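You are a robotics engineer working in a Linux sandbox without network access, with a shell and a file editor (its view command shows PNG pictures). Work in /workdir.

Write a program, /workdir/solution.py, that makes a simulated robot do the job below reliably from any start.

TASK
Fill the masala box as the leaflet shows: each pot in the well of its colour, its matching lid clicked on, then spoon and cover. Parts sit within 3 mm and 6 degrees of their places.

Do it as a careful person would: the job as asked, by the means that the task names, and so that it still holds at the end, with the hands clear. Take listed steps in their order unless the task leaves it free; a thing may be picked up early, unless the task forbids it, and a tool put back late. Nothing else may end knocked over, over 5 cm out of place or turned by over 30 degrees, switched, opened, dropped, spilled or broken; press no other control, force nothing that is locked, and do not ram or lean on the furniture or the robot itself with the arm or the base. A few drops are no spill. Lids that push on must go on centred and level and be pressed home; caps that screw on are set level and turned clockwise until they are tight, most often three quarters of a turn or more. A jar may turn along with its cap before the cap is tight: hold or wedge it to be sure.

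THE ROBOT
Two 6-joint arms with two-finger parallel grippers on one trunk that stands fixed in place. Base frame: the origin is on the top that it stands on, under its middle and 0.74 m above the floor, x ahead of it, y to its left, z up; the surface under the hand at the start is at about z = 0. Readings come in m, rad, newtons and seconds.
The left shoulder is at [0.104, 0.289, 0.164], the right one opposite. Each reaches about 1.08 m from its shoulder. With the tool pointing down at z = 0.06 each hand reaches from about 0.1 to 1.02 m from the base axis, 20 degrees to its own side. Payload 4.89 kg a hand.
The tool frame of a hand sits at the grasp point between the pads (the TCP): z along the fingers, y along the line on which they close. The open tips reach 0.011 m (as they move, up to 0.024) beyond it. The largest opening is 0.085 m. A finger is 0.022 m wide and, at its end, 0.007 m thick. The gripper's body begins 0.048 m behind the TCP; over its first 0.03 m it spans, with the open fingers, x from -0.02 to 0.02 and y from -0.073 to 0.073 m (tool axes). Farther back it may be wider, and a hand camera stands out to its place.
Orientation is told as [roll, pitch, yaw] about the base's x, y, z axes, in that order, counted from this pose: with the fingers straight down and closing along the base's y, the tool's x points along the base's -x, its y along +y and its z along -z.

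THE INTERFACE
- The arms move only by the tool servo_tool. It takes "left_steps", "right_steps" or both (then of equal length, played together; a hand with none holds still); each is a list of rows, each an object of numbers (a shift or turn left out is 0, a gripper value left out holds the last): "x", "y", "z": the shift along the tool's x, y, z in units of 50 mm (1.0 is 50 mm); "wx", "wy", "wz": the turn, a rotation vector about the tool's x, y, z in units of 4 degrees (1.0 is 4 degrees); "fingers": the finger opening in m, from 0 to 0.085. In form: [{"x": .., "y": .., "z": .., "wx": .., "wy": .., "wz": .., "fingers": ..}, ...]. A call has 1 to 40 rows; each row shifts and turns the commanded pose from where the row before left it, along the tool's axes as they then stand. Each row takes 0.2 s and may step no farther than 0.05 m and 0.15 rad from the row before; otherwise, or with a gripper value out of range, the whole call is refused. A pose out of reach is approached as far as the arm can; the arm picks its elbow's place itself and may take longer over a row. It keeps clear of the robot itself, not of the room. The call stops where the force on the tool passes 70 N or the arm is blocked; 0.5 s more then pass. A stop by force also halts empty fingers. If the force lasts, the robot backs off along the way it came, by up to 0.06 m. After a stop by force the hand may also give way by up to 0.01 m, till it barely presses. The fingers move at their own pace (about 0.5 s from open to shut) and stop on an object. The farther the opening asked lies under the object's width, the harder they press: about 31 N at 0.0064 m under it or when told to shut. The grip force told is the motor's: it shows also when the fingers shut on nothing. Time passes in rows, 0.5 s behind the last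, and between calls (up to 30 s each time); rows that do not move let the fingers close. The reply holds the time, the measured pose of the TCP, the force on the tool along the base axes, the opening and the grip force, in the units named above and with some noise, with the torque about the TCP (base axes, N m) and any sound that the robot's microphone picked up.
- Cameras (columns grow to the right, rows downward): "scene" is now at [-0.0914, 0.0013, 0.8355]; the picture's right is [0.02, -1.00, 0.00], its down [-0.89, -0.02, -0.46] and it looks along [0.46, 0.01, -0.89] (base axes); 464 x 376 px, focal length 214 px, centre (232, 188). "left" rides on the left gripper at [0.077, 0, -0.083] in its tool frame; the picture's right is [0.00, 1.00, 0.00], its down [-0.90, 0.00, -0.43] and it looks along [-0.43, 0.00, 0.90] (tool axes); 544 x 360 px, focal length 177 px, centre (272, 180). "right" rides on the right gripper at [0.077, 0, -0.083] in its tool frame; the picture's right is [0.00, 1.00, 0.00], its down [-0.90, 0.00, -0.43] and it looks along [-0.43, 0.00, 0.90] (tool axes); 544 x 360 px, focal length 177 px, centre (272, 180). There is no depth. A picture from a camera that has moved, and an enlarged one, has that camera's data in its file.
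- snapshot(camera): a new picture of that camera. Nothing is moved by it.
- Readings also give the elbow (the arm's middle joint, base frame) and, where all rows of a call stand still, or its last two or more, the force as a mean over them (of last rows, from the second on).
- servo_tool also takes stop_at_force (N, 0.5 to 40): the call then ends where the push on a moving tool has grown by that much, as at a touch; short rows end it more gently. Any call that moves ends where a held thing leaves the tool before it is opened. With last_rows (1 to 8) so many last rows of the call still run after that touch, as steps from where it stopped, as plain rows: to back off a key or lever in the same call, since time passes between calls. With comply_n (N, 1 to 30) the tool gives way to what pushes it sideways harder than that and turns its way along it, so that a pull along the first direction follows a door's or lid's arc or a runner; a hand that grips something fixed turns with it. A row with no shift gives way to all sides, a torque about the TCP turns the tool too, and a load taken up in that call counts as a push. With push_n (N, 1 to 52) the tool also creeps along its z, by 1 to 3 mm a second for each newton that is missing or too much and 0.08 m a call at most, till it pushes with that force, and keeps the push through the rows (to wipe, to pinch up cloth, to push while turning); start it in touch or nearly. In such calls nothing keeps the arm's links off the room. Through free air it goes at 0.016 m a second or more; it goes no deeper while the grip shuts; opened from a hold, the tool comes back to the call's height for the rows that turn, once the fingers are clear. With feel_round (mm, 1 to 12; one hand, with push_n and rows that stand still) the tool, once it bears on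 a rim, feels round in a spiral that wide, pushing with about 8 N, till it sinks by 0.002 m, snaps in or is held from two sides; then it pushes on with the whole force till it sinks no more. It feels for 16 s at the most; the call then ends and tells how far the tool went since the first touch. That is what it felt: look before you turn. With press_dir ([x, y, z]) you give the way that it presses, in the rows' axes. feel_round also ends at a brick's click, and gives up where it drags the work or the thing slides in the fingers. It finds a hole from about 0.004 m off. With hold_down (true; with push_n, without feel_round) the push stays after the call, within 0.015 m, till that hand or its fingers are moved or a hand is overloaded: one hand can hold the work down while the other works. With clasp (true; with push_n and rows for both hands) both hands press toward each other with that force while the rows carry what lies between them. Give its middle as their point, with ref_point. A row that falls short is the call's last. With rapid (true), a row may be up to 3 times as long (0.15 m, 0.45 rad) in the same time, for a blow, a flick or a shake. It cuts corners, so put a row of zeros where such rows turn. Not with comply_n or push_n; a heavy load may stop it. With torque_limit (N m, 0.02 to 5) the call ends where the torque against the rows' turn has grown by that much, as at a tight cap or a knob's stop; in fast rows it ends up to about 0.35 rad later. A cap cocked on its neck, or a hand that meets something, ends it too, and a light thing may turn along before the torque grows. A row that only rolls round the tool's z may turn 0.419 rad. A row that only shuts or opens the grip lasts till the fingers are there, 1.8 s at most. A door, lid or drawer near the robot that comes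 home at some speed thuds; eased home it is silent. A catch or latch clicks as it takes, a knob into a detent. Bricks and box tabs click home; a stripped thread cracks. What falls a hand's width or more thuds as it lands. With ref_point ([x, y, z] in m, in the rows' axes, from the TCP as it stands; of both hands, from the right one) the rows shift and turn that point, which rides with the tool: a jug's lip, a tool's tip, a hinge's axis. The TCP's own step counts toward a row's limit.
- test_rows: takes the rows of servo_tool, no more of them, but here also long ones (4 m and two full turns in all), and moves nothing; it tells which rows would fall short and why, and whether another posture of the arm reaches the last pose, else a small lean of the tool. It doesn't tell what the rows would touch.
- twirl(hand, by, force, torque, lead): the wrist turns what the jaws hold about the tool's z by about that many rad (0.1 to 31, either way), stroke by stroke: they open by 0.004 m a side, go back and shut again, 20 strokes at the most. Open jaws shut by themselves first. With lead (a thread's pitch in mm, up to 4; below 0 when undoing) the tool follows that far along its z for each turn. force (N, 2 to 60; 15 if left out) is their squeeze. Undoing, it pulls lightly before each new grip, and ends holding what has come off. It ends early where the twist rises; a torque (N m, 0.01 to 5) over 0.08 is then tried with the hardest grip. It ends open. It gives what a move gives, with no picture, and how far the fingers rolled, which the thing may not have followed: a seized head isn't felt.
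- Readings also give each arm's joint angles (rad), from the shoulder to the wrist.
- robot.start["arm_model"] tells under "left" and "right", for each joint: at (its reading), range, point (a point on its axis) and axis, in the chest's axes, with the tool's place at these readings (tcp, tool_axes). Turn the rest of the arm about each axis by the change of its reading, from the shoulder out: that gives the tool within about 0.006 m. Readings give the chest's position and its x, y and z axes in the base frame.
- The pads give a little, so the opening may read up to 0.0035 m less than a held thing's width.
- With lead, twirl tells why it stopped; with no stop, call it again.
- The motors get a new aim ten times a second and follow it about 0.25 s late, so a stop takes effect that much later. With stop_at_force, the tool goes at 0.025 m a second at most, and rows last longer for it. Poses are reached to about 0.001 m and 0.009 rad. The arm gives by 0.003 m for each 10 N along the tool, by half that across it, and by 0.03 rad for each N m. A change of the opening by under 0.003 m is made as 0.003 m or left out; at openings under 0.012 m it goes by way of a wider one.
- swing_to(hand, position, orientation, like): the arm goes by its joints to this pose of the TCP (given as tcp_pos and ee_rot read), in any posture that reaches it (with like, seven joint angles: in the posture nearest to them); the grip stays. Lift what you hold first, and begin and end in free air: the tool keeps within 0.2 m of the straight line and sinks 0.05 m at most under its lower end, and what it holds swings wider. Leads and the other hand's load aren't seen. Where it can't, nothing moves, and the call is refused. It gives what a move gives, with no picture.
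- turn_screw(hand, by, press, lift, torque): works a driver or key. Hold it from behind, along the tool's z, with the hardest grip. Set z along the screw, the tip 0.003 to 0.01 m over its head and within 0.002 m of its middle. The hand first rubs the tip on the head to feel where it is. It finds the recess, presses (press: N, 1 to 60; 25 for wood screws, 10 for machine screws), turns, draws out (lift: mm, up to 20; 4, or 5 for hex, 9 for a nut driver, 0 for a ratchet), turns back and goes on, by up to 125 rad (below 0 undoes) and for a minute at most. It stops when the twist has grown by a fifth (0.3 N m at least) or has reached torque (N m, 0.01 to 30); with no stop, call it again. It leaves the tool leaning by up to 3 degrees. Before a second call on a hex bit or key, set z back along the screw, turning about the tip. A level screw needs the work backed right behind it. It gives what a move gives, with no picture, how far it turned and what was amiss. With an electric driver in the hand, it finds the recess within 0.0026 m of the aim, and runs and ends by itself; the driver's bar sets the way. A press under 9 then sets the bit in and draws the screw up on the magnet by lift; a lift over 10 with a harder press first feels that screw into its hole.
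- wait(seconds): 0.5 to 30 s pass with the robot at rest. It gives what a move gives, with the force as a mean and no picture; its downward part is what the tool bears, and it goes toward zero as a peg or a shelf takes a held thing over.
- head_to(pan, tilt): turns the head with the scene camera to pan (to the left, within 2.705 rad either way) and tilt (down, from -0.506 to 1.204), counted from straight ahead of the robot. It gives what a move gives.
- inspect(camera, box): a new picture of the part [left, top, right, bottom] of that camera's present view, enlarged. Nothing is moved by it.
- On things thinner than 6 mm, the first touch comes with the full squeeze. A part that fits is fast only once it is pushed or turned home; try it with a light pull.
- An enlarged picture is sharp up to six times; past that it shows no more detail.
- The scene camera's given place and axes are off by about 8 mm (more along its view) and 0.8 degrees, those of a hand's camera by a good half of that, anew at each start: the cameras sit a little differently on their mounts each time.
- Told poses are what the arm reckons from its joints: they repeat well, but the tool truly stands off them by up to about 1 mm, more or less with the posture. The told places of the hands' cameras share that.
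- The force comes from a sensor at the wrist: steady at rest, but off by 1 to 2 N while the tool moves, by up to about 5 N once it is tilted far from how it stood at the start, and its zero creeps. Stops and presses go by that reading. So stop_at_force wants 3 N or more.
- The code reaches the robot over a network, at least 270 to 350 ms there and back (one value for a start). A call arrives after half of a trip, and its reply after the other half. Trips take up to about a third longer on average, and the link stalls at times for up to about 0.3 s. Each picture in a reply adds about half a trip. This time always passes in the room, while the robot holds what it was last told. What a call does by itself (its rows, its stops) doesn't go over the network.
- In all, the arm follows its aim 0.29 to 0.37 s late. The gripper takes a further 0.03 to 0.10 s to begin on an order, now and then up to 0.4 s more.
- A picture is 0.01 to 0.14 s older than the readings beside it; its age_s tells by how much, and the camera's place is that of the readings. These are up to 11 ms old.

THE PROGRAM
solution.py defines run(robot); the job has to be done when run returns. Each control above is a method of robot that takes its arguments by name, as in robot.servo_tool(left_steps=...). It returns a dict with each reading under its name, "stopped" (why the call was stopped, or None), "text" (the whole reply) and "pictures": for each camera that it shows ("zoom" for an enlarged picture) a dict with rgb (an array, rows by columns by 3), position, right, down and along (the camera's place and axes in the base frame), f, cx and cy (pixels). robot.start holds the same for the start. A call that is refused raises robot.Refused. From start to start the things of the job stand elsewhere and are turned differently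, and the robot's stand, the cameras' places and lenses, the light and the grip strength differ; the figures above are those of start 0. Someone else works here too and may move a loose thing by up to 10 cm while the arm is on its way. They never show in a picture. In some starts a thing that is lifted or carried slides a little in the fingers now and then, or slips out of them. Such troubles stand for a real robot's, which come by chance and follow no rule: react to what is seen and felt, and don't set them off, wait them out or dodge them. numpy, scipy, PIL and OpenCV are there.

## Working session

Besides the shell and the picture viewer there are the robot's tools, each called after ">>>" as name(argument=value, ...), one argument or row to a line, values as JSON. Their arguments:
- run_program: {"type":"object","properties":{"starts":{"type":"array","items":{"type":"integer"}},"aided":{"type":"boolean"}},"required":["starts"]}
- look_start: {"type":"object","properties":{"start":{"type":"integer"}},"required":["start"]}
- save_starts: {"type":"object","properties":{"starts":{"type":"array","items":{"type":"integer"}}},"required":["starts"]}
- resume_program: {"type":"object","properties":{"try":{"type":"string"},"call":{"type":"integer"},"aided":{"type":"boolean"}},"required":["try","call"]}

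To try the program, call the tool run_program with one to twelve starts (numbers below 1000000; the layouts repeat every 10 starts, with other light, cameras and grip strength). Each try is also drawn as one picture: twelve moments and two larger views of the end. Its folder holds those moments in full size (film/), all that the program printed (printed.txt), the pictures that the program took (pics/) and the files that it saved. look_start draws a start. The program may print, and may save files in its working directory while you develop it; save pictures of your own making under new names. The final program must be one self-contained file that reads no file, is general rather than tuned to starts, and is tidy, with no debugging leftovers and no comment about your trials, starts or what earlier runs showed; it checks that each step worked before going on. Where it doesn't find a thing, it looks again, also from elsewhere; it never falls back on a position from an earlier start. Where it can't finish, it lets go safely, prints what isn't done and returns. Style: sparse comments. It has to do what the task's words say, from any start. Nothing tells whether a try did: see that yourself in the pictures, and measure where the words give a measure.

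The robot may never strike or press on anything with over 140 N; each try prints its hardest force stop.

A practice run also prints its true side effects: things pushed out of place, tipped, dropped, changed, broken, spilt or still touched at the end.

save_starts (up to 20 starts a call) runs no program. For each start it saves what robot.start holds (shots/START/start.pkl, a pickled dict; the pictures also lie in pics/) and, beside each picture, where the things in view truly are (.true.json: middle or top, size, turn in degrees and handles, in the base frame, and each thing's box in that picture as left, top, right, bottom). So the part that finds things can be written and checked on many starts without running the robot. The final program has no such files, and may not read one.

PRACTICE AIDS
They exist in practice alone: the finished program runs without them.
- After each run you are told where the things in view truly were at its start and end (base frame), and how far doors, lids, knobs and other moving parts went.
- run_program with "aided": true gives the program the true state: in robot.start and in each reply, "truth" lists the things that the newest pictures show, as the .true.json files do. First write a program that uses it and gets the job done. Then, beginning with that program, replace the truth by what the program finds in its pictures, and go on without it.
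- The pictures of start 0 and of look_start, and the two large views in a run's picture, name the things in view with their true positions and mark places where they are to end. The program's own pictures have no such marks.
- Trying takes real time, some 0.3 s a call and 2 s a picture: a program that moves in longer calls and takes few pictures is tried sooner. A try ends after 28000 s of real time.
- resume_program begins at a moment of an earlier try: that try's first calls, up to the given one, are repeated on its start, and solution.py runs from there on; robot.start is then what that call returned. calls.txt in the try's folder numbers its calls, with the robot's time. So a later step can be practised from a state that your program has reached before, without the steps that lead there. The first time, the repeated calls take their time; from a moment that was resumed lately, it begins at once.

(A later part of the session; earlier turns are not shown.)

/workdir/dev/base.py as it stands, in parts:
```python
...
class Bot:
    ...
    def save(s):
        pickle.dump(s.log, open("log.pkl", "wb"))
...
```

>>> run_program(
  starts=[0,1,2,3,4,5,6,7,8,9],
  aided=true,
)

```text
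start 0: the program ran to its end; ended at 57 s after 34 calls; force stops 0; side effects: none; picture: runs/006_start0/film.png
truly, at the start (base frame, m): masala box base middle [0.331, -0.008, 0.022], turned -178.0 degrees; turmeric pot middle [0.459, 0.329, 0.027], turned -90.0 degrees; chilli pot middle [0.388, 0.407, 0.027], turned -90.0 degrees; fenugreek pot middle [0.459, 0.173, 0.027], turned -90.0 degrees; cumin pot middle [0.388, 0.251, 0.027], turned -90.0 degrees; mustard pot middle [0.459, 0.407, 0.027], turned -90.0 degrees; salt pot middle [0.388, 0.329, 0.027], turned -90.0 degrees; rock salt pot middle [0.459, 0.251, 0.027], turned -90.0 degrees; wooden spice spoon middle [0.282, 0.407, 0.011], turned 0.0 degrees; masala box cover middle [0.354, -0.297, 0.042], turned -90.0 degrees; yellow spice lid middle [0.247, 0.251, 0.01], turned 90.0 degrees; red spice lid middle [0.318, 0.173, 0.01], turned 90.0 degrees; green spice lid middle [0.388, 0.173, 0.01], turned 90.0 degrees; black spice lid middle [0.318, 0.251, 0.01], turned 90.0 degrees; white spice lid middle [0.249, 0.163, 0.01], turned -84.0 degrees; pink spice lid middle [0.284, 0.337, 0.01], turned -117.0 degrees
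truly, at the end (base frame, m): masala box base middle [0.331, -0.008, 0.022], turned -178.0 degrees; turmeric pot middle [0.459, 0.329, 0.027], turned -90.0 degrees; chilli pot middle [0.388, 0.407, 0.027], turned -90.0 degrees; fenugreek pot middle [0.459, 0.173, 0.027], turned -90.0 degrees; cumin pot middle [0.388, 0.251, 0.027], turned -90.0 degrees; mustard pot middle [0.459, 0.407, 0.027], turned -90.0 degrees; salt pot middle [0.388, 0.329, 0.027], turned -90.0 degrees; rock salt pot middle [0.459, 0.251, 0.027], turned -90.0 degrees; masala box cover middle [0.354, -0.297, 0.042], turned -90.0 degrees; yellow spice lid middle [0.247, 0.251, 0.01], turned 90.0 degrees; red spice lid middle [0.318, 0.173, 0.01], turned 90.0 degrees; green spice lid middle [0.388, 0.173, 0.01], turned 90.0 degrees; brown spice lid middle [0.141, 0.294, 0.006], turned 97.0 degrees; black spice lid middle [0.318, 0.251, 0.01], turned 90.0 degrees; white spice lid middle [0.249, 0.163, 0.01], turned -84.0 degrees; pink spice lid middle [0.284, 0.337, 0.01], turned -117.0 degrees
err mm [ 0.2 -0.6 -0.8] rot [ 0.     0.002 -0.002] F [0.0, 0.2, 0.4] gap 0.0852 0.0 stopped None t 10.8
8 move left [ 0.3112 -0.0108  0.2   ] err mm [-0.  -0.5  1.4] rot [-0.002 -0.     0.003] F [0.4, 0.4, 0.1] gap 0.0852 0.0 stopped None t 14.6
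11 move left [ 0.3324 -0.0279  0.14  ] err mm [-0.   0.9  0.1] rot [0.004 0.004 0.003] F [-0.1, 0.2, 0.3] gap 0.0852 0.1 stopped None t 19.2
14 move left [ 0.351 -0.008  0.18 ] err mm [ 0.7 -0.7 -0.5] rot [-0.002 -0.007 -0.007] F [-0.4, -0.2, -0.2] gap 0.0852 0.1 stopped None t 23.8
17 move left [ 0.351 -0.008  0.35 ] err mm [0.1 0.2 0.3] rot [-0.004  0.     0.   ] F [-0.1, 0.5, -0.4] gap 0.0852 0.1 stopped None t 27.1
20 move left [0.3  0.7  0.35] err mm [-3.1 -0.7  1.7] rot [-0.003  0.001  0.003] F [0.4, -0.2, 0.3] gap 0.0852 0.0 stopped None t 34.2
24 move right [ 0.374 -0.297  0.25 ] err mm [-0.3 -0.2 -0.4] rot [0.    0.001 0.   ] F [0.4, 0.1, -0.3] gap 0.0852 0.0 stopped None t 38.3
26 move right [ 0.354 -0.277  0.2  ] err mm [0.4 0.6 0.5] rot [ 0.003  0.003 -0.003] F [0.0, 0.0, -0.1] gap 0.0852 0.1 stopped None t 42.4
28 move right [0.331 0.012 0.2  ] err mm [-1.2 -1.  -1.3] rot [-0.009 -0.007  0.004] F [0.3, 0.0, -0.5] gap 0.0852 0.1 stopped None t 45.8
30 move right [ 0.3112 -0.0052  0.2   ] err mm [0.4 0.2 0. ] rot [ 0.005  0.004 -0.   ] F [-0.2, 0.5, -0.5] gap 0.0852 0.1 stopped None t 49.6
32 move right [ 0.351 -0.008  0.16 ] err mm [-0.6  1.  -0.5] rot [ 0.003  0.002 -0.   ] F [-0.5, 0.2, 0.4] gap 0.0852 0.0 stopped None t 56.1




































































































































































































































































































































































































































































































































































































































































































































































































































































































































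 {'pink spice lid': ([0.284, 0.337, 0.01], 0), 'brown spice lid': ([0.141, 0.294, 0.006], 0)}

start 1: the program ran to its end; ended at 60 s after 34 calls; force stops 0; side effects: none; picture: runs/006_start1/film.png
truly, at the start (base frame, m): masala box base middle [0.208, -0.109, 0.022], turned 96.0 degrees; turmeric pot middle [0.409, 0.279, 0.027], turned -90.0 degrees; chilli pot middle [0.338, 0.357, 0.027], turned -90.0 degrees; fenugreek pot middle [0.409, 0.123, 0.027], turned -90.0 degrees; cumin pot middle [0.338, 0.201, 0.027], turned -90.0 degrees; mustard pot middle [0.425, 0.366, 0.027], turned -42.0 degrees; salt pot middle [0.338, 0.279, 0.027], turned -90.0 degrees; rock salt pot middle [0.409, 0.201, 0.027], turned -90.0 degrees; wooden spice spoon middle [0.251, 0.352, 0.011], turned -1.0 degrees; masala box cover middle [0.34, -0.457, 0.042], turned 96.0 degrees; yellow spice lid middle [0.197, 0.201, 0.01], turned 90.0 degrees; red spice lid middle [0.268, 0.123, 0.01], turned 90.0 degrees; green spice lid middle [0.338, 0.123, 0.01], turned 90.0 degrees; brown spice lid middle [0.074, 0.272, 0.006], turned -175.0 degrees; black spice lid middle [0.268, 0.201, 0.01], turned 90.0 degrees; white spice lid middle [0.197, 0.123, 0.01], turned 90.0 degrees
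truly, at the end (base frame, m): masala box base middle [0.208, -0.109, 0.022], turned 96.0 degrees; turmeric pot middle [0.409, 0.279, 0.027], turned -90.0 degrees; chilli pot middle [0.338, 0.357, 0.027], turned -90.0 degrees; fenugreek pot middle [0.409, 0.123, 0.027], turned -90.0 degrees; cumin pot middle [0.338, 0.201, 0.027], turned -90.0 degrees; mustard pot middle [0.425, 0.366, 0.027], turned -42.0 degrees; salt pot middle [0.338, 0.279, 0.027], turned -90.0 degrees; rock salt pot middle [0.409, 0.201, 0.027], turned -90.0 degrees; wooden spice spoon middle [0.251, 0.352, 0.011], turned -1.0 degrees; masala box cover middle [0.34, -0.457, 0.042], turned 96.0 degrees; yellow spice lid middle [0.197, 0.201, 0.01], turned 90.0 degrees; red spice lid middle [0.268, 0.123, 0.01], turned 90.0 degrees; green spice lid middle [0.338, 0.123, 0.01], turned 90.0 degrees; brown spice lid middle [0.074, 0.272, 0.006], turned -175.0 degrees; black spice lid middle [0.268, 0.201, 0.01], turned 90.0 degrees; white spice lid middle [0.197, 0.123, 0.01], turned 90.0 degrees
.5
6 move left [0.303 0.241 0.22 ] err mm [-0.2  0.2  0.2] rot [-0.002  0.002  0.003] F [-0.5, 0.1, 0.0] gap 0.0851 0.1 stopped None t 10.8
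8 move left [ 0.1882 -0.1118  0.2   ] err mm [-0.7  0.4 -0.9] rot [ 0.005 -0.004 -0.004] F [0.0, -0.3, 0.0] gap 0.0851 0.2 stopped None t 14.8
11 move left [ 0.2094 -0.1289  0.14  ] err mm [-0.1 -0.7  0.5] rot [ 0.     0.    -0.002] F [-0.1, 0.1, 0.0] gap 0.0851 0.1 stopped None t 19.5
14 move left [ 0.228 -0.109  0.18 ] err mm [0.1 0.3 0.4] rot [-0.005 -0.     0.001] F [-0.7, -0.6, -0.4] gap 0.0851 0.1 stopped None t 24.2
17 move left [ 0.228 -0.109  0.35 ] err mm [-0.2  0.4  0. ] rot [-0.     0.004  0.002] F [-0.4, -0.1, -0.2] gap 0.0851 0.0 stopped None t 27.4
20 move left [0.3  0.7  0.35] err mm [ 0.4 -0.8  0.3] rot [-0.004  0.    -0.005] F [-0.5, -0.2, -0.1] gap 0.0851 0.1 stopped None t 35.6
24 move right [ 0.36  -0.457  0.25 ] err mm [0.3 0.1 0.5] rot [ 0.003 -0.003  0.   ] F [0.0, -0.4, 0.2] gap 0.0851 0.0 stopped None t 40.0
26 move right [ 0.34  -0.437  0.2  ] err mm [-0.1 -0.3 -1. ] rot [0.    0.    0.001] F [0.6, 0.4, 0.0] gap 0.0851 0.0 stopped None t 44.3
28 move right [ 0.208 -0.089  0.2  ] err mm [ 0.2  0.1 -0.8] rot [-0.007 -0.001  0.001] F [0.1, -0.9, 0.4] gap 0.0851 0.0 stopped None t 48.4
30 move right [ 0.1882 -0.1062  0.2   ] err mm [ 0.1 -0.2  0.8] rot [0.005 0.004 0.002] F [0.4, 0.4, -0.2] gap 0.0851 0.1 stopped None t 52.3
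32 move right [ 0.228 -0.109  0.16 ] err mm [ 0.4 -0.1 -0.4] rot [-0.004 -0.007 -0.002] F [-0.5, -0.7, 1.0] gap 0.0851 0.0 stopped None t 58.8




































































































































































































































































































































































































































































































































































































































































































































































































































































































































 {'brown spice lid': ([0.074, 0.272, 0.006], 0)}

start 2: the program ran to its end; ended at 56 s after 34 calls; force stops 0; side effects: none; picture: runs/006_start2/film.png
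truly, at the start (base frame, m): masala box base middle [0.27, -0.085, 0.022], turned -70.0 degrees; turmeric pot middle [0.409, 0.279, 0.027], turned -90.0 degrees; chilli pot middle [0.338, 0.357, 0.027], turned -90.0 degrees; fenugreek pot middle [0.409, 0.123, 0.027], turned -90.0 degrees; cumin pot middle [0.338, 0.201, 0.027], turned -90.0 degrees; mustard pot middle [0.424, 0.356, 0.027], turned 8.0 degrees; salt pot middle [0.338, 0.279, 0.027], turned -90.0 degrees; rock salt pot middle [0.42, 0.189, 0.027], turned 17.0 degrees; wooden spice spoon middle [0.232, 0.357, 0.011], turned 0.0 degrees; masala box cover middle [0.305, -0.428, 0.042], turned 99.0 degrees; yellow spice lid middle [0.197, 0.201, 0.01], turned 90.0 degrees; red spice lid middle [0.268, 0.123, 0.01], turned 90.0 degrees; green spice lid middle [0.338, 0.123, 0.01], turned 90.0 degrees; brown spice lid middle [0.047, 0.261, 0.006], turned -85.0 degrees; black spice lid middle [0.268, 0.201, 0.01], turned 90.0 degrees; white spice lid middle [0.197, 0.123, 0.01], turned 90.0 degrees
truly, at the end (base frame, m): masala box base middle [0.27, -0.085, 0.022], turned -70.0 degrees; turmeric pot middle [0.409, 0.279, 0.027], turned -90.0 degrees; chilli pot middle [0.338, 0.357, 0.027], turned -90.0 degrees; fenugreek pot middle [0.409, 0.123, 0.027], turned -90.0 degrees; cumin pot middle [0.338, 0.201, 0.027], turned -90.0 degrees; mustard pot middle [0.424, 0.356, 0.027], turned 8.0 degrees; salt pot middle [0.338, 0.279, 0.027], turned -90.0 degrees; rock salt pot middle [0.42, 0.189, 0.027], turned 17.0 degrees; wooden spice spoon middle [0.232, 0.357, 0.011], turned 0.0 degrees; masala box cover middle [0.305, -0.428, 0.042], turned 99.0 degrees; yellow spice lid middle [0.197, 0.201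, 0.01], turned 90.0 degrees; red spice lid middle [0.268, 0.123, 0.01], turned 90.0 degrees; green spice lid middle [0.338, 0.123, 0.01], turned 90.0 degrees; brown spice lid middle [0.047, 0.261, 0.006], turned -85.0 degrees; black spice lid middle [0.268, 0.201, 0.01], turned 90.0 degrees; white spice lid middle [0.197, 0.123, 0.01], turned 90.0 degrees
.3
6 move left [0.303 0.241 0.22 ] err mm [ 0.2 -0.1  0.3] rot [-0.002  0.002 -0.003] F [-0.3, -0.4, 0.5] gap 0.0852 0.0 stopped None t 10.3
8 move left [ 0.2502 -0.0878  0.2   ] err mm [ 1.1 -0.6 -1.1] rot [ 0.009 -0.001  0.001] F [-0.1, 0.3, 0.3] gap 0.0852 0.0 stopped None t 13.9
11 move left [ 0.2714 -0.1049  0.14  ] err mm [-0.   0.2  0.4] rot [-0.005  0.003  0.006] F [0.0, 0.0, 0.4] gap 0.0852 0.0 stopped None t 18.1
14 move left [ 0.29  -0.085  0.18 ] err mm [0.3 0.1 0. ] rot [-0.002 -0.004 -0.003] F [-0.2, -0.1, 0.1] gap 0.0852 0.0 stopped None t 22.4
17 move left [ 0.29  -0.085  0.35 ] err mm [-0.5 -0.5  0. ] rot [-0.     0.002  0.002] F [0.1, 0.2, -0.4] gap 0.0852 0.1 stopped None t 25.5
20 move left [0.3  0.7  0.35] err mm [3.5 0.7 0.5] rot [-0.004 -0.001 -0.004] F [0.1, -0.2, -0.2] gap 0.0852 0.1 stopped None t 33.2
24 move right [ 0.325 -0.428  0.25 ] err mm [-0.5 -0.3  0.2] rot [0.002 0.    0.   ] F [0.5, -0.2, 0.2] gap 0.0852 0.2 stopped None t 37.1
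26 move right [ 0.305 -0.408  0.2  ] err mm [ 0.4  0.  -0.1] rot [-0.004  0.005  0.002] F [0.4, -0.3, 0.3] gap 0.0852 0.1 stopped None t 41.1
28 move right [ 0.27  -0.065  0.2  ] err mm [ 0.2 -0.1  0.2] rot [ 0.002 -0.007  0.001] F [0.3, -0.5, 0.2] gap 0.0852 0.0 stopped None t 44.9
30 move right [ 0.2502 -0.0822  0.2   ] err mm [-0.   0.4  0.4] rot [-0.004  0.003 -0.003] F [0.4, -0.1, -0.1] gap 0.0852 0.1 stopped None t 48.5
32 move right [ 0.29  -0.085  0.16 ] err mm [ 0.1  0.  -0.6] rot [ 0.007  0.003 -0.   ] F [0.3, -0.2, 0.2] gap 0.0852 0.1 stopped None t 54.7




































































































































































































































































































































































































































































































































































































































































































































































































































































































































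 {'brown spice lid': ([0.047, 0.261, 0.006], 0)}

start 3: the program ran to its end; ended at 58 s after 34 calls; force stops 0; side effects: none; picture: runs/006_start3/film.png
truly, at the start (base frame, m): masala box base middle [0.291, 0.089, 0.022], turned -86.0 degrees; turmeric pot middle [0.45, 0.435, 0.027], turned -89.0 degrees; chilli pot middle [0.378, 0.512, 0.027], turned -89.0 degrees; fenugreek pot middle [0.454, 0.279, 0.027], turned -89.0 degrees; cumin pot middle [0.382, 0.356, 0.027], turned -89.0 degrees; mustard pot middle [0.449, 0.513, 0.027], turned -89.0 degrees; salt pot middle [0.38, 0.434, 0.027], turned -89.0 degrees; rock salt pot middle [0.452, 0.357, 0.027], turned -89.0 degrees; wooden spice spoon middle [0.272, 0.509, 0.011], turned 1.0 degrees; masala box cover middle [0.276, -0.201, 0.042], turned -78.0 degrees; yellow spice lid middle [0.24, 0.353, 0.01], turned 91.0 degrees; red spice lid middle [0.313, 0.276, 0.01], turned 91.0 degrees; green spice lid middle [0.383, 0.278, 0.01], turned 91.0 degrees; brown spice lid middle [0.165, 0.514, 0.006], turned -151.0 degrees; black spice lid middle [0.311, 0.354, 0.01], turned 91.0 degrees; white spice lid middle [0.242, 0.275, 0.01], turned 91.0 degrees
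truly, at the end (base frame, m): masala box base middle [0.291, 0.089, 0.022], turned -86.0 degrees; turmeric pot middle [0.45, 0.435, 0.027], turned -89.0 degrees; chilli pot middle [0.378, 0.512, 0.027], turned -89.0 degrees; fenugreek pot middle [0.454, 0.279, 0.027], turned -89.0 degrees; cumin pot middle [0.382, 0.356, 0.027], turned -89.0 degrees; mustard pot middle [0.449, 0.513, 0.027], turned -89.0 degrees; salt pot middle [0.38, 0.434, 0.027], turned -89.0 degrees; rock salt pot middle [0.452, 0.357, 0.027], turned -89.0 degrees; masala box cover middle [0.276, -0.201, 0.042], turned -78.0 degrees; yellow spice lid middle [0.24, 0.353, 0.01], turned 91.0 degrees; red spice lid middle [0.313, 0.276, 0.01], turned 91.0 degrees; green spice lid middle [0.383, 0.278, 0.01], turned 91.0 degrees; black spice lid middle [0.311, 0.354, 0.01], turned 91.0 degrees; white spice lid middle [0.242, 0.275, 0.01], turned 91.0 degrees; pink spice lid middle [0.309, 0.432, 0.01], turned 91.0 degrees; leaflet middle [0.618, 0.085, 0.133], turned -90.0 degrees
0.0851 0.0 stopped None t 9.1
6 move left [0.347 0.396 0.22 ] err mm [ 0.5 -0.7  0. ] rot [-0.003 -0.003  0.   ] F [-0.3, -0.2, -0.3] gap 0.0851 0.1 stopped None t 13.3
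8 move left [0.2712 0.0862 0.2   ] err mm [-0.3  0.1  0.6] rot [ 0.     0.    -0.004] F [-0.1, 0.1, -0.1] gap 0.0851 0.1 stopped None t 17.0
11 move left [0.2924 0.0691 0.14  ] err mm [0.7 0.5 0.1] rot [0.004 0.    0.001] F [-0.1, 0.7, -0.1] gap 0.0851 0.0 stopped None t 21.5
14 move left [0.311 0.089 0.18 ] err mm [-0.6  0.5 -0.2] rot [-0.005 -0.005  0.002] F [-0.2, 0.1, -0.3] gap 0.0851 0.0 stopped None t 26.2
17 move left [0.311 0.089 0.35 ] err mm [ 0.6 -0.6 -0.2] rot [-0.     0.003  0.005] F [-0.2, 0.3, -0.3] gap 0.0851 0.0 stopped None t 29.5
20 move left [0.3  0.7  0.35] err mm [2.7 0.  0.5] rot [ 0.001 -0.003 -0.004] F [0.1, -0.1, 0.2] gap 0.0851 0.1 stopped None t 35.3
24 move right [ 0.296 -0.201  0.25 ] err mm [-0.9 -0.9  0.9] rot [-0.002  0.002  0.   ] F [0.9, 0.6, 0.9] gap 0.0851 0.1 stopped None t 39.5
26 move right [ 0.276 -0.181  0.2  ] err mm [0.2 1.3 0.3] rot [-0.004  0.003 -0.003] F [-0.7, 0.2, 0.1] gap 0.0851 0.0 stopped None t 43.6
28 move right [0.291 0.109 0.2  ] err mm [-1.  -0.5  2. ] rot [0.003 0.    0.004] F [0.5, 0.0, 0.8] gap 0.0851 0.2 stopped None t 46.9
30 move right [0.2712 0.0918 0.2   ] err mm [ 0.1 -0.3 -0.4] rot [ 0.004 -0.006  0.002] F [-0.1, 0.1, 0.1] gap 0.0851 0.0 stopped None t 50.7
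32 move right [0.311 0.089 0.16 ] err mm [-0.2 -0.2 -0.2] rot [ 0.004 -0.    -0.001] F [0.9, 0.1, 0.8] gap 0.0851 0.0 stopped None t 57.0




































































































































































































































































































































































































































































































































































































































































































































































































































































































































 {'brown spice lid': ([0.165, 0.514, 0.006], 0)}

start 4: the program ran to its end; ended at 56 s after 34 calls; force stops 0; side effects: none; picture: runs/006_start4/film.png
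truly, at the start (base frame, m): masala box base middle [0.329, 0.083, 0.022], turned -85.0 degrees; turmeric pot middle [0.462, 0.448, 0.027], turned -118.0 degrees; chilli pot middle [0.37, 0.511, 0.027], turned -87.0 degrees; fenugreek pot middle [0.455, 0.282, 0.027], turned -87.0 degrees; cumin pot middle [0.38, 0.356, 0.027], turned -87.0 degrees; mustard pot middle [0.441, 0.516, 0.027], turned -87.0 degrees; salt pot middle [0.375, 0.433, 0.027], turned -87.0 degrees; rock salt pot middle [0.45, 0.36, 0.027], turned -87.0 degrees; wooden spice spoon middle [0.264, 0.505, 0.011], turned 3.0 degrees; masala box cover middle [0.233, -0.219, 0.042], turned 95.0 degrees; yellow spice lid middle [0.239, 0.347, 0.01], turned 93.0 degrees; red spice lid middle [0.314, 0.273, 0.01], turned 93.0 degrees; green spice lid middle [0.385, 0.278, 0.01], turned 93.0 degrees; brown spice lid middle [0.234, 0.425, 0.01], turned 93.0 degrees; black spice lid middle [0.309, 0.351, 0.01], turned 93.0 degrees; white spice lid middle [0.243, 0.269, 0.01], turned 93.0 degrees
truly, at the end (base frame, m): masala box base middle [0.329, 0.083, 0.022], turned -85.0 degrees; turmeric pot middle [0.462, 0.448, 0.027], turned -118.0 degrees; fenugreek pot middle [0.455, 0.282, 0.027], turned -87.0 degrees; cumin pot middle [0.38, 0.356, 0.027], turned -87.0 degrees; mustard pot middle [0.441, 0.516, 0.027], turned -87.0 degrees; salt pot middle [0.375, 0.433, 0.027], turned -87.0 degrees; rock salt pot middle [0.45, 0.36, 0.027], turned -87.0 degrees; masala box cover middle [0.233, -0.219, 0.042], turned 95.0 degrees; yellow spice lid middle [0.239, 0.347, 0.01], turned 93.0 degrees; red spice lid middle [0.314, 0.273, 0.01], turned 93.0 degrees; green spice lid middle [0.385, 0.278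, 0.01], turned 93.0 degrees; brown spice lid middle [0.234, 0.425, 0.01], turned 93.0 degrees; black spice lid middle [0.309, 0.351, 0.01], turned 93.0 degrees; white spice lid middle [0.243, 0.269, 0.01], turned 93.0 degrees; pink spice lid middle [0.305, 0.429, 0.01], turned 93.0 degrees; leaflet middle [0.621, 0.054, 0.133], turned -88.0 degrees
p 0.0851 0.0 stopped None t 8.5
6 move left [0.345 0.396 0.22 ] err mm [-0.  -0.4 -0.1] rot [ 0.     0.002 -0.003] F [-0.3, -0.3, 0.5] gap 0.0851 0.0 stopped None t 12.6
8 move left [0.3092 0.0802 0.2   ] err mm [ 0.9 -0.5  0.2] rot [0.    0.    0.003] F [0.1, 0.3, 0.0] gap 0.0851 0.1 stopped None t 16.2
11 move left [0.3304 0.0631 0.14  ] err mm [0.9 0.  1.1] rot [-0.003 -0.003  0.001] F [-0.4, 0.3, 0.3] gap 0.0851 0.0 stopped None t 20.4
14 move left [0.349 0.083 0.18 ] err mm [-0.8  0.2 -0.7] rot [0.    0.    0.002] F [0.1, 0.0, -0.4] gap 0.0851 0.0 stopped None t 24.8
17 move left [0.349 0.083 0.35 ] err mm [0.5 0.6 0. ] rot [-0.002  0.     0.   ] F [-0.5, 0.4, -0.3] gap 0.0851 0.1 stopped None t 27.6
20 move left [0.3  0.7  0.35] err mm [ 1.3 -0.1  1.3] rot [ 0.002  0.001 -0.002] F [-0.1, 0.4, -0.2] gap 0.0851 0.0 stopped None t 33.7
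24 move right [ 0.253 -0.219  0.25 ] err mm [-0.5  1.2  1. ] rot [ 0.004  0.002 -0.   ] F [0.3, 0.2, -0.5] gap 0.0851 0.0 stopped None t 37.9
26 move right [ 0.233 -0.199  0.2  ] err mm [-0.3 -0.1 -0.3] rot [-0.002  0.004  0.003] F [0.8, 0.1, -0.5] gap 0.0851 0.2 stopped None t 41.9
28 move right [0.329 0.103 0.2  ] err mm [ 0.8 -0.4  0.4] rot [-0.003 -0.005  0.001] F [0.2, 0.1, -1.0] gap 0.0851 0.1 stopped None t 45.2
30 move right [0.3092 0.0858 0.2   ] err mm [-0.3 -0.5  0.3] rot [ 0.002 -0.    -0.003] F [1.2, 0.3, -0.6] gap 0.0851 0.2 stopped None t 48.8
32 move right [0.349 0.083 0.16 ] err mm [1.  0.2 0.2] rot [ 0.002 -0.    -0.002] F [0.4, 0.4, -0.2] gap 0.0851 0.0 stopped None t 55.1




































































































































































































































































































































































































































































































































































































































































































































































































































































































































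 {'brown spice lid': ([0.234, 0.425, 0.01], 0)}

start 5: the program ran to its end; ended at 57 s after 34 calls; force stops 0; side effects: none; picture: runs/006_start5/film.png
truly, at the start (base frame, m): masala box base middle [0.253, -0.039, 0.022], turned -82.0 degrees; turmeric pot middle [0.409, 0.329, 0.027], turned -90.0 degrees; chilli pot middle [0.338, 0.394, 0.027], turned -177.0 degrees; fenugreek pot middle [0.426, 0.181, 0.027], turned 81.0 degrees; cumin pot middle [0.338, 0.251, 0.027], turned -90.0 degrees; mustard pot middle [0.409, 0.407, 0.027], turned -90.0 degrees; salt pot middle [0.338, 0.329, 0.027], turned -90.0 degrees; rock salt pot middle [0.409, 0.251, 0.027], turned -90.0 degrees; wooden spice spoon middle [0.232, 0.407, 0.011], turned 0.0 degrees; masala box cover middle [0.317, -0.338, 0.042], turned -91.0 degrees; yellow spice lid middle [0.197, 0.251, 0.01], turned 90.0 degrees; red spice lid middle [0.268, 0.173, 0.01], turned 90.0 degrees; green spice lid middle [0.338, 0.173, 0.01], turned 90.0 degrees; black spice lid middle [0.268, 0.251, 0.01], turned 90.0 degrees; white spice lid middle [0.197, 0.173, 0.01], turned 90.0 degrees; pink spice lid middle [0.256, 0.343, 0.01], turned -173.0 degrees
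truly, at the end (base frame, m): masala box base middle [0.253, -0.039, 0.022], turned -82.0 degrees; turmeric pot middle [0.409, 0.329, 0.027], turned -90.0 degrees; chilli pot middle [0.338, 0.394, 0.027], turned -177.0 degrees; fenugreek pot middle [0.426, 0.181, 0.027], turned 81.0 degrees; cumin pot middle [0.338, 0.251, 0.027], turned -90.0 degrees; mustard pot middle [0.409, 0.407, 0.027], turned -90.0 degrees; salt pot middle [0.338, 0.329, 0.027], turned -90.0 degrees; rock salt pot middle [0.409, 0.251, 0.027], turned -90.0 degrees; masala box cover middle [0.317, -0.338, 0.042], turned -91.0 degrees; yellow spice lid middle [0.197, 0.251, 0.01], turned 90.0 degrees; red spice lid middle [0.268, 0.173, 0.01], turned 90.0 degrees; green spice lid middle [0.338, 0.173, 0.01], turned 90.0 degrees; brown spice lid middle [0.114, 0.275, 0.006], turned 35.0 degrees; black spice lid middle [0.268, 0.251, 0.01], turned 90.0 degrees; white spice lid middle [0.197, 0.173, 0.01], turned 90.0 degrees; pink spice lid middle [0.256, 0.343, 0.01], turned -173.0 degrees
0.3 -0.3] rot [-0.004  0.002  0.001] F [0.0, 0.0, -1.3] gap 0.0851 0.2 stopped None t 11.0
8 move left [ 0.2332 -0.0418  0.2   ] err mm [-1.1  0.1  1.1] rot [ 0.001 -0.004 -0.   ] F [0.5, 0.6, -0.8] gap 0.0851 0.1 stopped None t 15.0
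11 move left [ 0.2544 -0.0589  0.14  ] err mm [ 0.7  0.3 -0.7] rot [-0.002  0.004  0.001] F [-0.4, 0.5, -0.2] gap 0.0851 0.0 stopped None t 19.5
14 move left [ 0.273 -0.039  0.18 ] err mm [-0.2 -0.   0.6] rot [-0.002 -0.004 -0.003] F [-0.1, 0.1, -1.0] gap 0.0851 0.1 stopped None t 24.0
17 move left [ 0.273 -0.039  0.35 ] err mm [ 0.1 -0.   0.4] rot [0.    0.    0.002] F [-0.1, 0.2, -0.5] gap 0.0851 0.0 stopped None t 27.1
20 move left [0.3  0.7  0.35] err mm [ 0.2 -1.   2. ] rot [-0.001  0.002 -0.004] F [-0.1, -0.1, -1.0] gap 0.0851 0.1 stopped None t 34.4
24 move right [ 0.337 -0.338  0.25 ] err mm [-0.4  0.4  0.3] rot [0.002 0.    0.   ] F [-0.1, 0.3, 0.3] gap 0.0851 0.0 stopped None t 38.5
26 move right [ 0.317 -0.318  0.2  ] err mm [ 0.8 -0.2 -0.6] rot [-0.005  0.003 -0.003] F [0.4, 0.5, 0.4] gap 0.0851 0.0 stopped None t 42.6
28 move right [ 0.253 -0.019  0.2  ] err mm [-2.4 -0.7  1. ] rot [ 0.002 -0.005  0.004] F [0.8, -0.1, -0.1] gap 0.0851 0.0 stopped None t 46.2
30 move right [ 0.2332 -0.0362  0.2   ] err mm [ 0.5 -0.  -0.1] rot [ 0.004 -0.001 -0.001] F [0.7, 0.3, 0.0] gap 0.0851 0.0 stopped None t 50.0
32 move right [ 0.273 -0.039  0.16 ] err mm [-0.2 -0.2 -0.8] rot [-0.002  0.     0.   ] F [-0.3, 0.2, 0.2] gap 0.0851 0.1 stopped None t 56.3




































































































































































































































































































































































































































































































































































































































































































































































































































































































































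 {'pink spice lid': ([0.256, 0.343, 0.01], 0), 'brown spice lid': ([0.114, 0.275, 0.006], 0)}

start 6: the program ran to its end; ended at 56 s after 34 calls; force stops 0; side effects: none; picture: runs/006_start6/film.png
truly, at the start (base frame, m): masala box base middle [0.204, -0.022, 0.022], turned 86.0 degrees; turmeric pot middle [0.459, 0.329, 0.027], turned -90.0 degrees; chilli pot middle [0.388, 0.407, 0.027], turned -90.0 degrees; fenugreek pot middle [0.459, 0.173, 0.027], turned -90.0 degrees; cumin pot middle [0.388, 0.251, 0.027], turned -90.0 degrees; mustard pot middle [0.477, 0.4, 0.027], turned -123.0 degrees; salt pot middle [0.388, 0.329, 0.027], turned -90.0 degrees; rock salt pot middle [0.459, 0.251, 0.027], turned -90.0 degrees; wooden spice spoon middle [0.299, 0.413, 0.011], turned 167.0 degrees; masala box cover middle [0.338, -0.384, 0.042], turned 0.0 degrees; yellow spice lid middle [0.247, 0.251, 0.01], turned 90.0 degrees; red spice lid middle [0.318, 0.173, 0.01], turned 90.0 degrees; green spice lid middle [0.388, 0.173, 0.01], turned 90.0 degrees; black spice lid middle [0.318, 0.251, 0.01], turned 90.0 degrees; white spice lid middle [0.247, 0.173, 0.01], turned 90.0 degrees; pink spice lid middle [0.318, 0.329, 0.01], turned 90.0 degrees
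truly, at the end (base frame, m): masala box base middle [0.204, -0.022, 0.022], turned 86.0 degrees; turmeric pot middle [0.459, 0.329, 0.027], turned -90.0 degrees; chilli pot middle [0.388, 0.407, 0.027], turned -90.0 degrees; fenugreek pot middle [0.459, 0.173, 0.027], turned -90.0 degrees; cumin pot middle [0.388, 0.251, 0.027], turned -90.0 degrees; mustard pot middle [0.477, 0.4, 0.027], turned -123.0 degrees; salt pot middle [0.388, 0.329, 0.027], turned -90.0 degrees; rock salt pot middle [0.459, 0.251, 0.027], turned -90.0 degrees; wooden spice spoon middle [0.299, 0.413, 0.011], turned 167.0 degrees; masala box cover middle [0.338, -0.384, 0.042], turned 0.0 degrees; yellow spice lid middle [0.247, 0.251, 0.01], turned 90.0 degrees; red spice lid middle [0.318, 0.173, 0.01], turned 90.0 degrees; green spice lid middle [0.388, 0.173, 0.01], turned 90.0 degrees; brown spice lid middle [0.138, 0.298, 0.006], turned -37.0 degrees; black spice lid middle [0.318, 0.251, 0.01], turned 90.0 degrees; white spice lid middle [0.247, 0.173, 0.01], turned 90.0 degrees
.3 -0.1  1. ] rot [-0.     0.002 -0.001] F [0.7, 0.8, -0.2] gap 0.0851 0.0 stopped None t 10.9
8 move left [ 0.1842 -0.0248  0.2   ] err mm [ 0.6 -0.2 -0.4] rot [ 0.001 -0.004 -0.   ] F [0.6, 0.2, 0.1] gap 0.0851 0.0 stopped None t 14.4
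11 move left [ 0.2054 -0.0419  0.14  ] err mm [-0.2  0.5  0.3] rot [-0.002  0.002 -0.001] F [0.5, 0.7, 0.5] gap 0.0851 0.1 stopped None t 18.9
14 move left [ 0.224 -0.022  0.18 ] err mm [-0.6  0.  -0.3] rot [-0.004 -0.     0.003] F [0.8, 0.0, -0.2] gap 0.0851 0.1 stopped None t 23.1
17 move left [ 0.224 -0.022  0.35 ] err mm [ 0.1 -0.8  0.3] rot [ 0.004 -0.002  0.   ] F [1.1, 0.7, -1.1] gap 0.0851 0.1 stopped None t 26.0
20 move left [0.3  0.7  0.35] err mm [-0.3 -0.2 -0.3] rot [-0.005  0.002 -0.002] F [1.4, 0.2, -0.6] gap 0.0851 0.0 stopped None t 32.9
24 move right [ 0.358 -0.384  0.25 ] err mm [ 0.2 -0.3  0.7] rot [0.002 0.    0.   ] F [0.3, -0.2, 0.6] gap 0.0851 0.1 stopped None t 36.6
26 move right [ 0.338 -0.364  0.2  ] err mm [-0.2 -0.1 -0.4] rot [-0.002  0.     0.001] F [0.4, -0.2, 0.2] gap 0.0851 0.1 stopped None t 40.6
28 move right [ 0.204 -0.002  0.2  ] err mm [-0.5  0.1 -0.9] rot [-0.004 -0.003 -0.001] F [0.1, -0.3, 0.7] gap 0.0851 0.0 stopped None t 44.6
30 move right [ 0.1842 -0.0192  0.2   ] err mm [ 0.6 -0.   1. ] rot [ 0.002 -0.     0.002] F [0.4, -0.1, 0.6] gap 0.0851 0.1 stopped None t 48.4
32 move right [ 0.224 -0.022  0.16 ] err mm [-0.4 -0.3 -0.4] rot [ 0.     0.002 -0.005] F [0.6, 0.0, 0.0] gap 0.0851 0.0 stopped None t 54.7




































































































































































































































































































































































































































































































































































































































































































































































































































































































































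 {'pink spice lid': ([0.318, 0.329, 0.01], 0), 'brown spice lid': ([0.138, 0.298, 0.006], 0)}

start 7: the program ran to its end; ended at 55 s after 34 calls; force stops 0; side effects: none; picture: runs/006_start7/film.png
truly, at the start (base frame, m): masala box base middle [0.323, -0.065, 0.022], turned -90.0 degrees; turmeric pot middle [0.459, 0.279, 0.027], turned -90.0 degrees; chilli pot middle [0.388, 0.357, 0.027], turned -90.0 degrees; fenugreek pot middle [0.459, 0.123, 0.027], turned -90.0 degrees; cumin pot middle [0.388, 0.201, 0.027], turned -90.0 degrees; mustard pot middle [0.459, 0.357, 0.027], turned -90.0 degrees; salt pot middle [0.388, 0.279, 0.027], turned -90.0 degrees; rock salt pot middle [0.459, 0.201, 0.027], turned -90.0 degrees; wooden spice spoon middle [0.282, 0.357, 0.011], turned 0.0 degrees; masala box cover middle [0.338, -0.389, 0.042], turned 46.0 degrees; yellow spice lid middle [0.247, 0.201, 0.01], turned 90.0 degrees; red spice lid middle [0.318, 0.123, 0.01], turned 90.0 degrees; green spice lid middle [0.388, 0.123, 0.01], turned 90.0 degrees; black spice lid middle [0.318, 0.201, 0.01], turned 90.0 degrees; white spice lid middle [0.247, 0.123, 0.01], turned 90.0 degrees; pink spice lid middle [0.318, 0.279, 0.01], turned 90.0 degrees
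truly, at the end (base frame, m): masala box base middle [0.323, -0.065, 0.022], turned -90.0 degrees; turmeric pot middle [0.459, 0.279, 0.027], turned -90.0 degrees; chilli pot middle [0.388, 0.357, 0.027], turned -90.0 degrees; fenugreek pot middle [0.459, 0.123, 0.027], turned -90.0 degrees; cumin pot middle [0.388, 0.201, 0.027], turned -90.0 degrees; mustard pot middle [0.459, 0.357, 0.027], turned -90.0 degrees; salt pot middle [0.388, 0.279, 0.027], turned -90.0 degrees; rock salt pot middle [0.459, 0.201, 0.027], turned -90.0 degrees; wooden spice spoon middle [0.282, 0.357, 0.011], turned 0.0 degrees; masala box cover middle [0.338, -0.389, 0.042], turned 46.0 degrees; yellow spice lid middle [0.247, 0.201, 0.01], turned 90.0 degrees; red spice lid middle [0.318, 0.123, 0.01], turned 90.0 degrees; green spice lid middle [0.388, 0.123, 0.01], turned 90.0 degrees; brown spice lid middle [0.109, 0.293, 0.006], turned 105.0 degrees; black spice lid middle [0.318, 0.201, 0.01], turned 90.0 degrees; white spice lid middle [0.247, 0.123, 0.01], turned 90.0 degrees
m [0.3 0.2 0.1] rot [-0.002  0.003 -0.002] F [0.0, -0.4, -0.1] gap 0.0853 0.0 stopped None t 10.9
8 move left [ 0.3032 -0.0678  0.2   ] err mm [ 0.1 -0.4 -0.5] rot [ 0.005 -0.001 -0.004] F [-0.2, 0.1, 0.0] gap 0.0853 0.0 stopped None t 14.5
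11 move left [ 0.3244 -0.0849  0.14  ] err mm [ 0.1 -0.1 -0.5] rot [0.002 0.002 0.004] F [0.0, -1.2, 0.7] gap 0.0853 0.0 stopped None t 18.7
14 move left [ 0.343 -0.065  0.18 ] err mm [-0.1  0.9  0.2] rot [-0.005  0.     0.   ] F [-0.4, -0.6, 0.4] gap 0.0853 0.0 stopped None t 23.0
17 move left [ 0.343 -0.065  0.35 ] err mm [0.1 0.1 0.4] rot [ 0.002 -0.004 -0.002] F [-0.7, -0.7, -0.6] gap 0.0853 0.0 stopped None t 25.8
20 move left [0.3  0.7  0.35] err mm [-3.2 -0.7 -1.3] rot [-0.007  0.002  0.004] F [0.5, -0.2, 0.2] gap 0.0853 0.0 stopped None t 33.3
24 move right [ 0.358 -0.389  0.25 ] err mm [-0.2  0.2  0.3] rot [0.002 0.    0.002] F [0.7, -0.2, 0.7] gap 0.0853 0.0 stopped None t 37.0
26 move right [ 0.338 -0.369  0.2  ] err mm [ 0.3  0.2 -1. ] rot [-0.003  0.004 -0.005] F [0.6, -0.1, 1.2] gap 0.0853 0.0 stopped None t 41.0
28 move right [ 0.323 -0.045  0.2  ] err mm [-0.5  0.2  0.4] rot [-0.    -0.002  0.001] F [0.3, -0.5, 1.0] gap 0.0853 0.1 stopped None t 44.4
30 move right [ 0.3032 -0.0622  0.2   ] err mm [0.5 0.2 0.1] rot [ 0.002 -0.002 -0.002] F [0.0, -0.3, 0.3] gap 0.0853 0.1 stopped None t 48.0
32 move right [ 0.343 -0.065  0.16 ] err mm [-0.3 -0.8 -0.1] rot [-0.004 -0.004 -0.002] F [0.0, -0.5, 0.6] gap 0.0853 0.1 stopped None t 54.1




































































































































































































































































































































































































































































































































































































































































































































































































































































































































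 {'pink spice lid': ([0.318, 0.279, 0.01], 0), 'brown spice lid': ([0.109, 0.293, 0.006], 0)}

start 8: the program ran to its end; ended at 56 s after 34 calls; force stops 0; side effects: none; picture: runs/006_start8/film.png
truly, at the start (base frame, m): masala box base middle [0.286, -0.031, 0.022], turned 98.0 degrees; turmeric pot middle [0.459, 0.329, 0.027], turned -90.0 degrees; chilli pot middle [0.388, 0.419, 0.027], turned 114.0 degrees; fenugreek pot middle [0.459, 0.173, 0.027], turned -90.0 degrees; cumin pot middle [0.388, 0.251, 0.027], turned -90.0 degrees; mustard pot middle [0.459, 0.407, 0.027], turned -90.0 degrees; salt pot middle [0.388, 0.329, 0.027], turned -90.0 degrees; rock salt pot middle [0.459, 0.251, 0.027], turned -90.0 degrees; wooden spice spoon middle [0.282, 0.407, 0.011], turned 0.0 degrees; masala box cover middle [0.38, -0.386, 0.042], turned -93.0 degrees; yellow spice lid middle [0.247, 0.251, 0.01], turned 90.0 degrees; red spice lid middle [0.318, 0.173, 0.01], turned 90.0 degrees; green spice lid middle [0.388, 0.173, 0.01], turned 90.0 degrees; brown spice lid middle [0.138, 0.275, 0.006], turned -146.0 degrees; black spice lid middle [0.318, 0.251, 0.01], turned 90.0 degrees; white spice lid middle [0.247, 0.173, 0.01], turned 90.0 degrees
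truly, at the end (base frame, m): masala box base middle [0.286, -0.031, 0.022], turned 98.0 degrees; turmeric pot middle [0.459, 0.329, 0.027], turned -90.0 degrees; chilli pot middle [0.388, 0.419, 0.027], turned 114.0 degrees; fenugreek pot middle [0.459, 0.173, 0.027], turned -90.0 degrees; cumin pot middle [0.388, 0.251, 0.027], turned -90.0 degrees; mustard pot middle [0.459, 0.407, 0.027], turned -90.0 degrees; salt pot middle [0.388, 0.329, 0.027], turned -90.0 degrees; rock salt pot middle [0.459, 0.251, 0.027], turned -90.0 degrees; masala box cover middle [0.38, -0.386, 0.042], turned -93.0 degrees; yellow spice lid middle [0.247, 0.251, 0.01], turned 90.0 degrees; red spice lid middle [0.318, 0.173, 0.01], turned 90.0 degrees; green spice lid middle [0.388, 0.173, 0.01], turned 90.0 degrees; brown spice lid middle [0.138, 0.275, 0.006], turned -146.0 degrees; black spice lid middle [0.318, 0.251, 0.01], turned 90.0 degrees; white spice lid middle [0.247, 0.173, 0.01], turned 90.0 degrees; pink spice lid middle [0.318, 0.329, 0.01], turned 90.0 degrees
 move left [0.353 0.291 0.22 ] err mm [-0.9 -0.4 -0.4] rot [-0.004 -0.002 -0.008] F [0.2, 0.2, -0.1] gap 0.0851 0.0 stopped None t 11.0
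8 move left [ 0.2662 -0.0338  0.2   ] err mm [ 0.8  0.1 -1.1] rot [ 0.003 -0.002  0.005] F [0.3, 0.2, -0.1] gap 0.0851 0.1 stopped None t 14.6
11 move left [ 0.2874 -0.0509  0.14  ] err mm [-0.1  0.  -0.2] rot [ 0.005 -0.002  0.002] F [0.2, 0.2, 0.3] gap 0.0851 0.1 stopped None t 18.9
14 move left [ 0.306 -0.031  0.18 ] err mm [ 0.7  0.4 -0.5] rot [-0.009  0.     0.   ] F [0.0, 0.1, -0.1] gap 0.0851 0.0 stopped None t 23.3
17 move left [ 0.306 -0.031  0.35 ] err mm [ 0.7 -0.7  0.6] rot [ 0.004  0.002 -0.002] F [0.2, 0.4, -0.2] gap 0.0851 0.0 stopped None t 26.2
20 move left [0.3  0.7  0.35] err mm [ 0.2 -1.   0.3] rot [-0.001 -0.003 -0.001] F [0.2, 0.2, -0.1] gap 0.0851 0.1 stopped None t 33.4
24 move right [ 0.4   -0.386  0.25 ] err mm [-0.1  0.4 -0.7] rot [0.002 0.    0.   ] F [0.0, -0.1, 0.3] gap 0.0851 0.1 stopped None t 37.2
26 move right [ 0.38  -0.366  0.2  ] err mm [-0.5 -0.5 -0.1] rot [-0.004  0.004  0.001] F [0.4, -0.5, 0.0] gap 0.0851 0.2 stopped None t 41.2
28 move right [ 0.286 -0.011  0.2  ] err mm [-0.   0.2  0.5] rot [ 0.004 -0.007 -0.003] F [0.1, -0.4, -0.3] gap 0.0851 0.1 stopped None t 45.1
30 move right [ 0.2662 -0.0282  0.2   ] err mm [ 0.4 -0.2  0.5] rot [-0.004  0.004  0.004] F [-0.1, -0.2, 0.1] gap 0.0851 0.0 stopped None t 48.9
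32 move right [ 0.306 -0.031  0.16 ] err mm [-0.2  0.3 -0.3] rot [-0.    -0.002 -0.003] F [0.2, -0.1, 0.2] gap 0.0851 0.1 stopped None t 55.2




































































































































































































































































































































































































































































































































































































































































































































































































































































































































 {'brown spice lid': ([0.138, 0.275, 0.006], 0)}

start 9: the program ran to its end; ended at 60 s after 34 calls; force stops 0; side effects: none; picture: runs/006_start9/film.png
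truly, at the start (base frame, m): masala box base middle [0.316, 0.072, 0.022], turned -87.0 degrees; turmeric pot middle [0.459, 0.429, 0.027], turned -90.0 degrees; chilli pot middle [0.388, 0.507, 0.027], turned -90.0 degrees; fenugreek pot middle [0.459, 0.273, 0.027], turned -90.0 degrees; cumin pot middle [0.388, 0.351, 0.027], turned -90.0 degrees; mustard pot middle [0.462, 0.517, 0.027], turned 107.0 degrees; salt pot middle [0.388, 0.429, 0.027], turned -90.0 degrees; rock salt pot middle [0.459, 0.351, 0.027], turned -90.0 degrees; wooden spice spoon middle [0.282, 0.507, 0.011], turned 0.0 degrees; masala box cover middle [0.256, -0.23, 0.042], turned -175.0 degrees; yellow spice lid middle [0.247, 0.351, 0.01], turned 90.0 degrees; red spice lid middle [0.318, 0.273, 0.01], turned 90.0 degrees; green spice lid middle [0.388, 0.273, 0.01], turned 90.0 degrees; brown spice lid middle [0.247, 0.429, 0.01], turned 90.0 degrees; black spice lid middle [0.318, 0.351, 0.01], turned 90.0 degrees; white spice lid middle [0.247, 0.273, 0.01], turned 90.0 degrees
truly, at the end (base frame, m): masala box base middle [0.316, 0.072, 0.022], turned -87.0 degrees; turmeric pot middle [0.459, 0.429, 0.027], turned -90.0 degrees; chilli pot middle [0.388, 0.507, 0.027], turned -90.0 degrees; fenugreek pot middle [0.459, 0.273, 0.027], turned -90.0 degrees; cumin pot middle [0.388, 0.351, 0.027], turned -90.0 degrees; mustard pot middle [0.462, 0.517, 0.027], turned 107.0 degrees; salt pot middle [0.388, 0.429, 0.027], turned -90.0 degrees; rock salt pot middle [0.459, 0.351, 0.027], turned -90.0 degrees; masala box cover middle [0.256, -0.23, 0.042], turned -175.0 degrees; yellow spice lid middle [0.247, 0.351, 0.01], turned 90.0 degrees; red spice lid middle [0.318,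 0.273, 0.01], turned 90.0 degrees; green spice lid middle [0.388, 0.273, 0.01], turned 90.0 degrees; brown spice lid middle [0.247, 0.429, 0.01], turned 90.0 degrees; black spice lid middle [0.318, 0.351, 0.01], turned 90.0 degrees; white spice lid middle [0.247, 0.273, 0.01], turned 90.0 degrees; pink spice lid middle [0.318, 0.429, 0.01], turned 90.0 degrees
0.1] gap 0.0851 0.0 stopped None t 9.5
6 move left [0.353 0.391 0.22 ] err mm [ 0.5 -0.6 -0.2] rot [0.004 0.    0.005] F [0.2, 0.2, -0.6] gap 0.0851 0.0 stopped None t 13.7
8 move left [0.2962 0.0692 0.2   ] err mm [-2.   0.7  0.8] rot [-0.001 -0.005 -0.004] F [0.2, 0.3, -0.1] gap 0.0851 0.1 stopped None t 17.7
11 move left [0.3174 0.0521 0.14  ] err mm [-0.2 -0.5 -0.5] rot [-0.001  0.008  0.004] F [0.2, 0.6, 0.3] gap 0.0851 0.1 stopped None t 22.3
14 move left [0.336 0.072 0.18 ] err mm [-0.3 -0.1  0.6] rot [-0.003 -0.007 -0.007] F [0.1, 0.0, -0.3] gap 0.0851 0.0 stopped None t 26.9
17 move left [0.336 0.072 0.35 ] err mm [ 1.1 -0.1 -0.4] rot [ 0.002  0.007 -0.   ] F [-0.6, -0.2, -0.2] gap 0.0851 0.2 stopped None t 30.1
20 move left [0.3  0.7  0.35] err mm [-0.8 -0.3  0.3] rot [ 0.003 -0.009 -0.001] F [-0.4, 0.0, 0.5] gap 0.0851 0.1 stopped None t 36.4
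24 move right [ 0.276 -0.23   0.25 ] err mm [ 0.1 -0.1 -0.6] rot [0. 0. 0.] F [-0.1, 0.3, 0.7] gap 0.0851 0.0 stopped None t 40.7
26 move right [ 0.256 -0.21   0.2  ] err mm [-0.5  0.1  0. ] rot [0.002 0.002 0.002] F [-0.3, 0.2, 0.8] gap 0.0851 0.1 stopped None t 44.9
28 move right [0.316 0.092 0.2  ] err mm [1.1 0.2 0.2] rot [-0.004 -0.005  0.001] F [-0.2, 0.1, 0.9] gap 0.0851 0.0 stopped None t 48.5
30 move right [0.2962 0.0748 0.2   ] err mm [-0.5 -0.2 -0.1] rot [-0.001  0.005 -0.003] F [-0.1, 0.3, 0.3] gap 0.0851 0.1 stopped None t 52.5
32 move right [0.336 0.072 0.16 ] err mm [ 0.8  0.1 -0.4] rot [ 0.    -0.004  0.   ] F [-0.4, 0.3, 0.3] gap 0.0851 0.1 stopped None t 58.9




































































































































































































































































































































































































































































































































































































































































































































































































































































































































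 {'brown spice lid': ([0.247, 0.429, 0.01], 0)}
```

```bash
cd /workdir; cat > dev/lg.py <<'EOF'
import pickle, numpy as np
from PIL import Image
def load(run):
    return pickle.load(open(f'/workdir/runs/{run}/log.pkl','rb'))
def grid(ims,out,cols,scale=1.0):
    ims=[Image.fromarray(np.asarray(i).astype('uint8')) for i in ims]
    w=int(max(i.width for i in ims)*scale);h=int(max(i.height for i in ims)*scale)
    rows=(len(ims)+cols-1)//cols
    W=Image.new('RGB',(w*cols,h*rows))
    for k,i in enumerate(ims):
        W.paste(i.resize((int(i.width*scale),int(i.height*scale)),Image.LANCZOS),(w*(k%cols),h*(k//cols)))
    W.save('/workdir/v/'+out)
EOF
cd dev; python3 -c "
from lg import *
ims=[]
for s in [2,3,7]:
    L=load(f'006_start{s}')[:-1]
    ims+=[e['pic']['rgb'] for e in L if e['tag'] in('s2z',)]+[[e['pic']['rgb'] for e in L if e['tag'] in('s3z',)][0]]+[[e['pic']['rgb'] for e in L if e['tag'] in('tray',)][0]]
grid(ims,'a.png',3,1.0)
"
```

```text
(no output)
```

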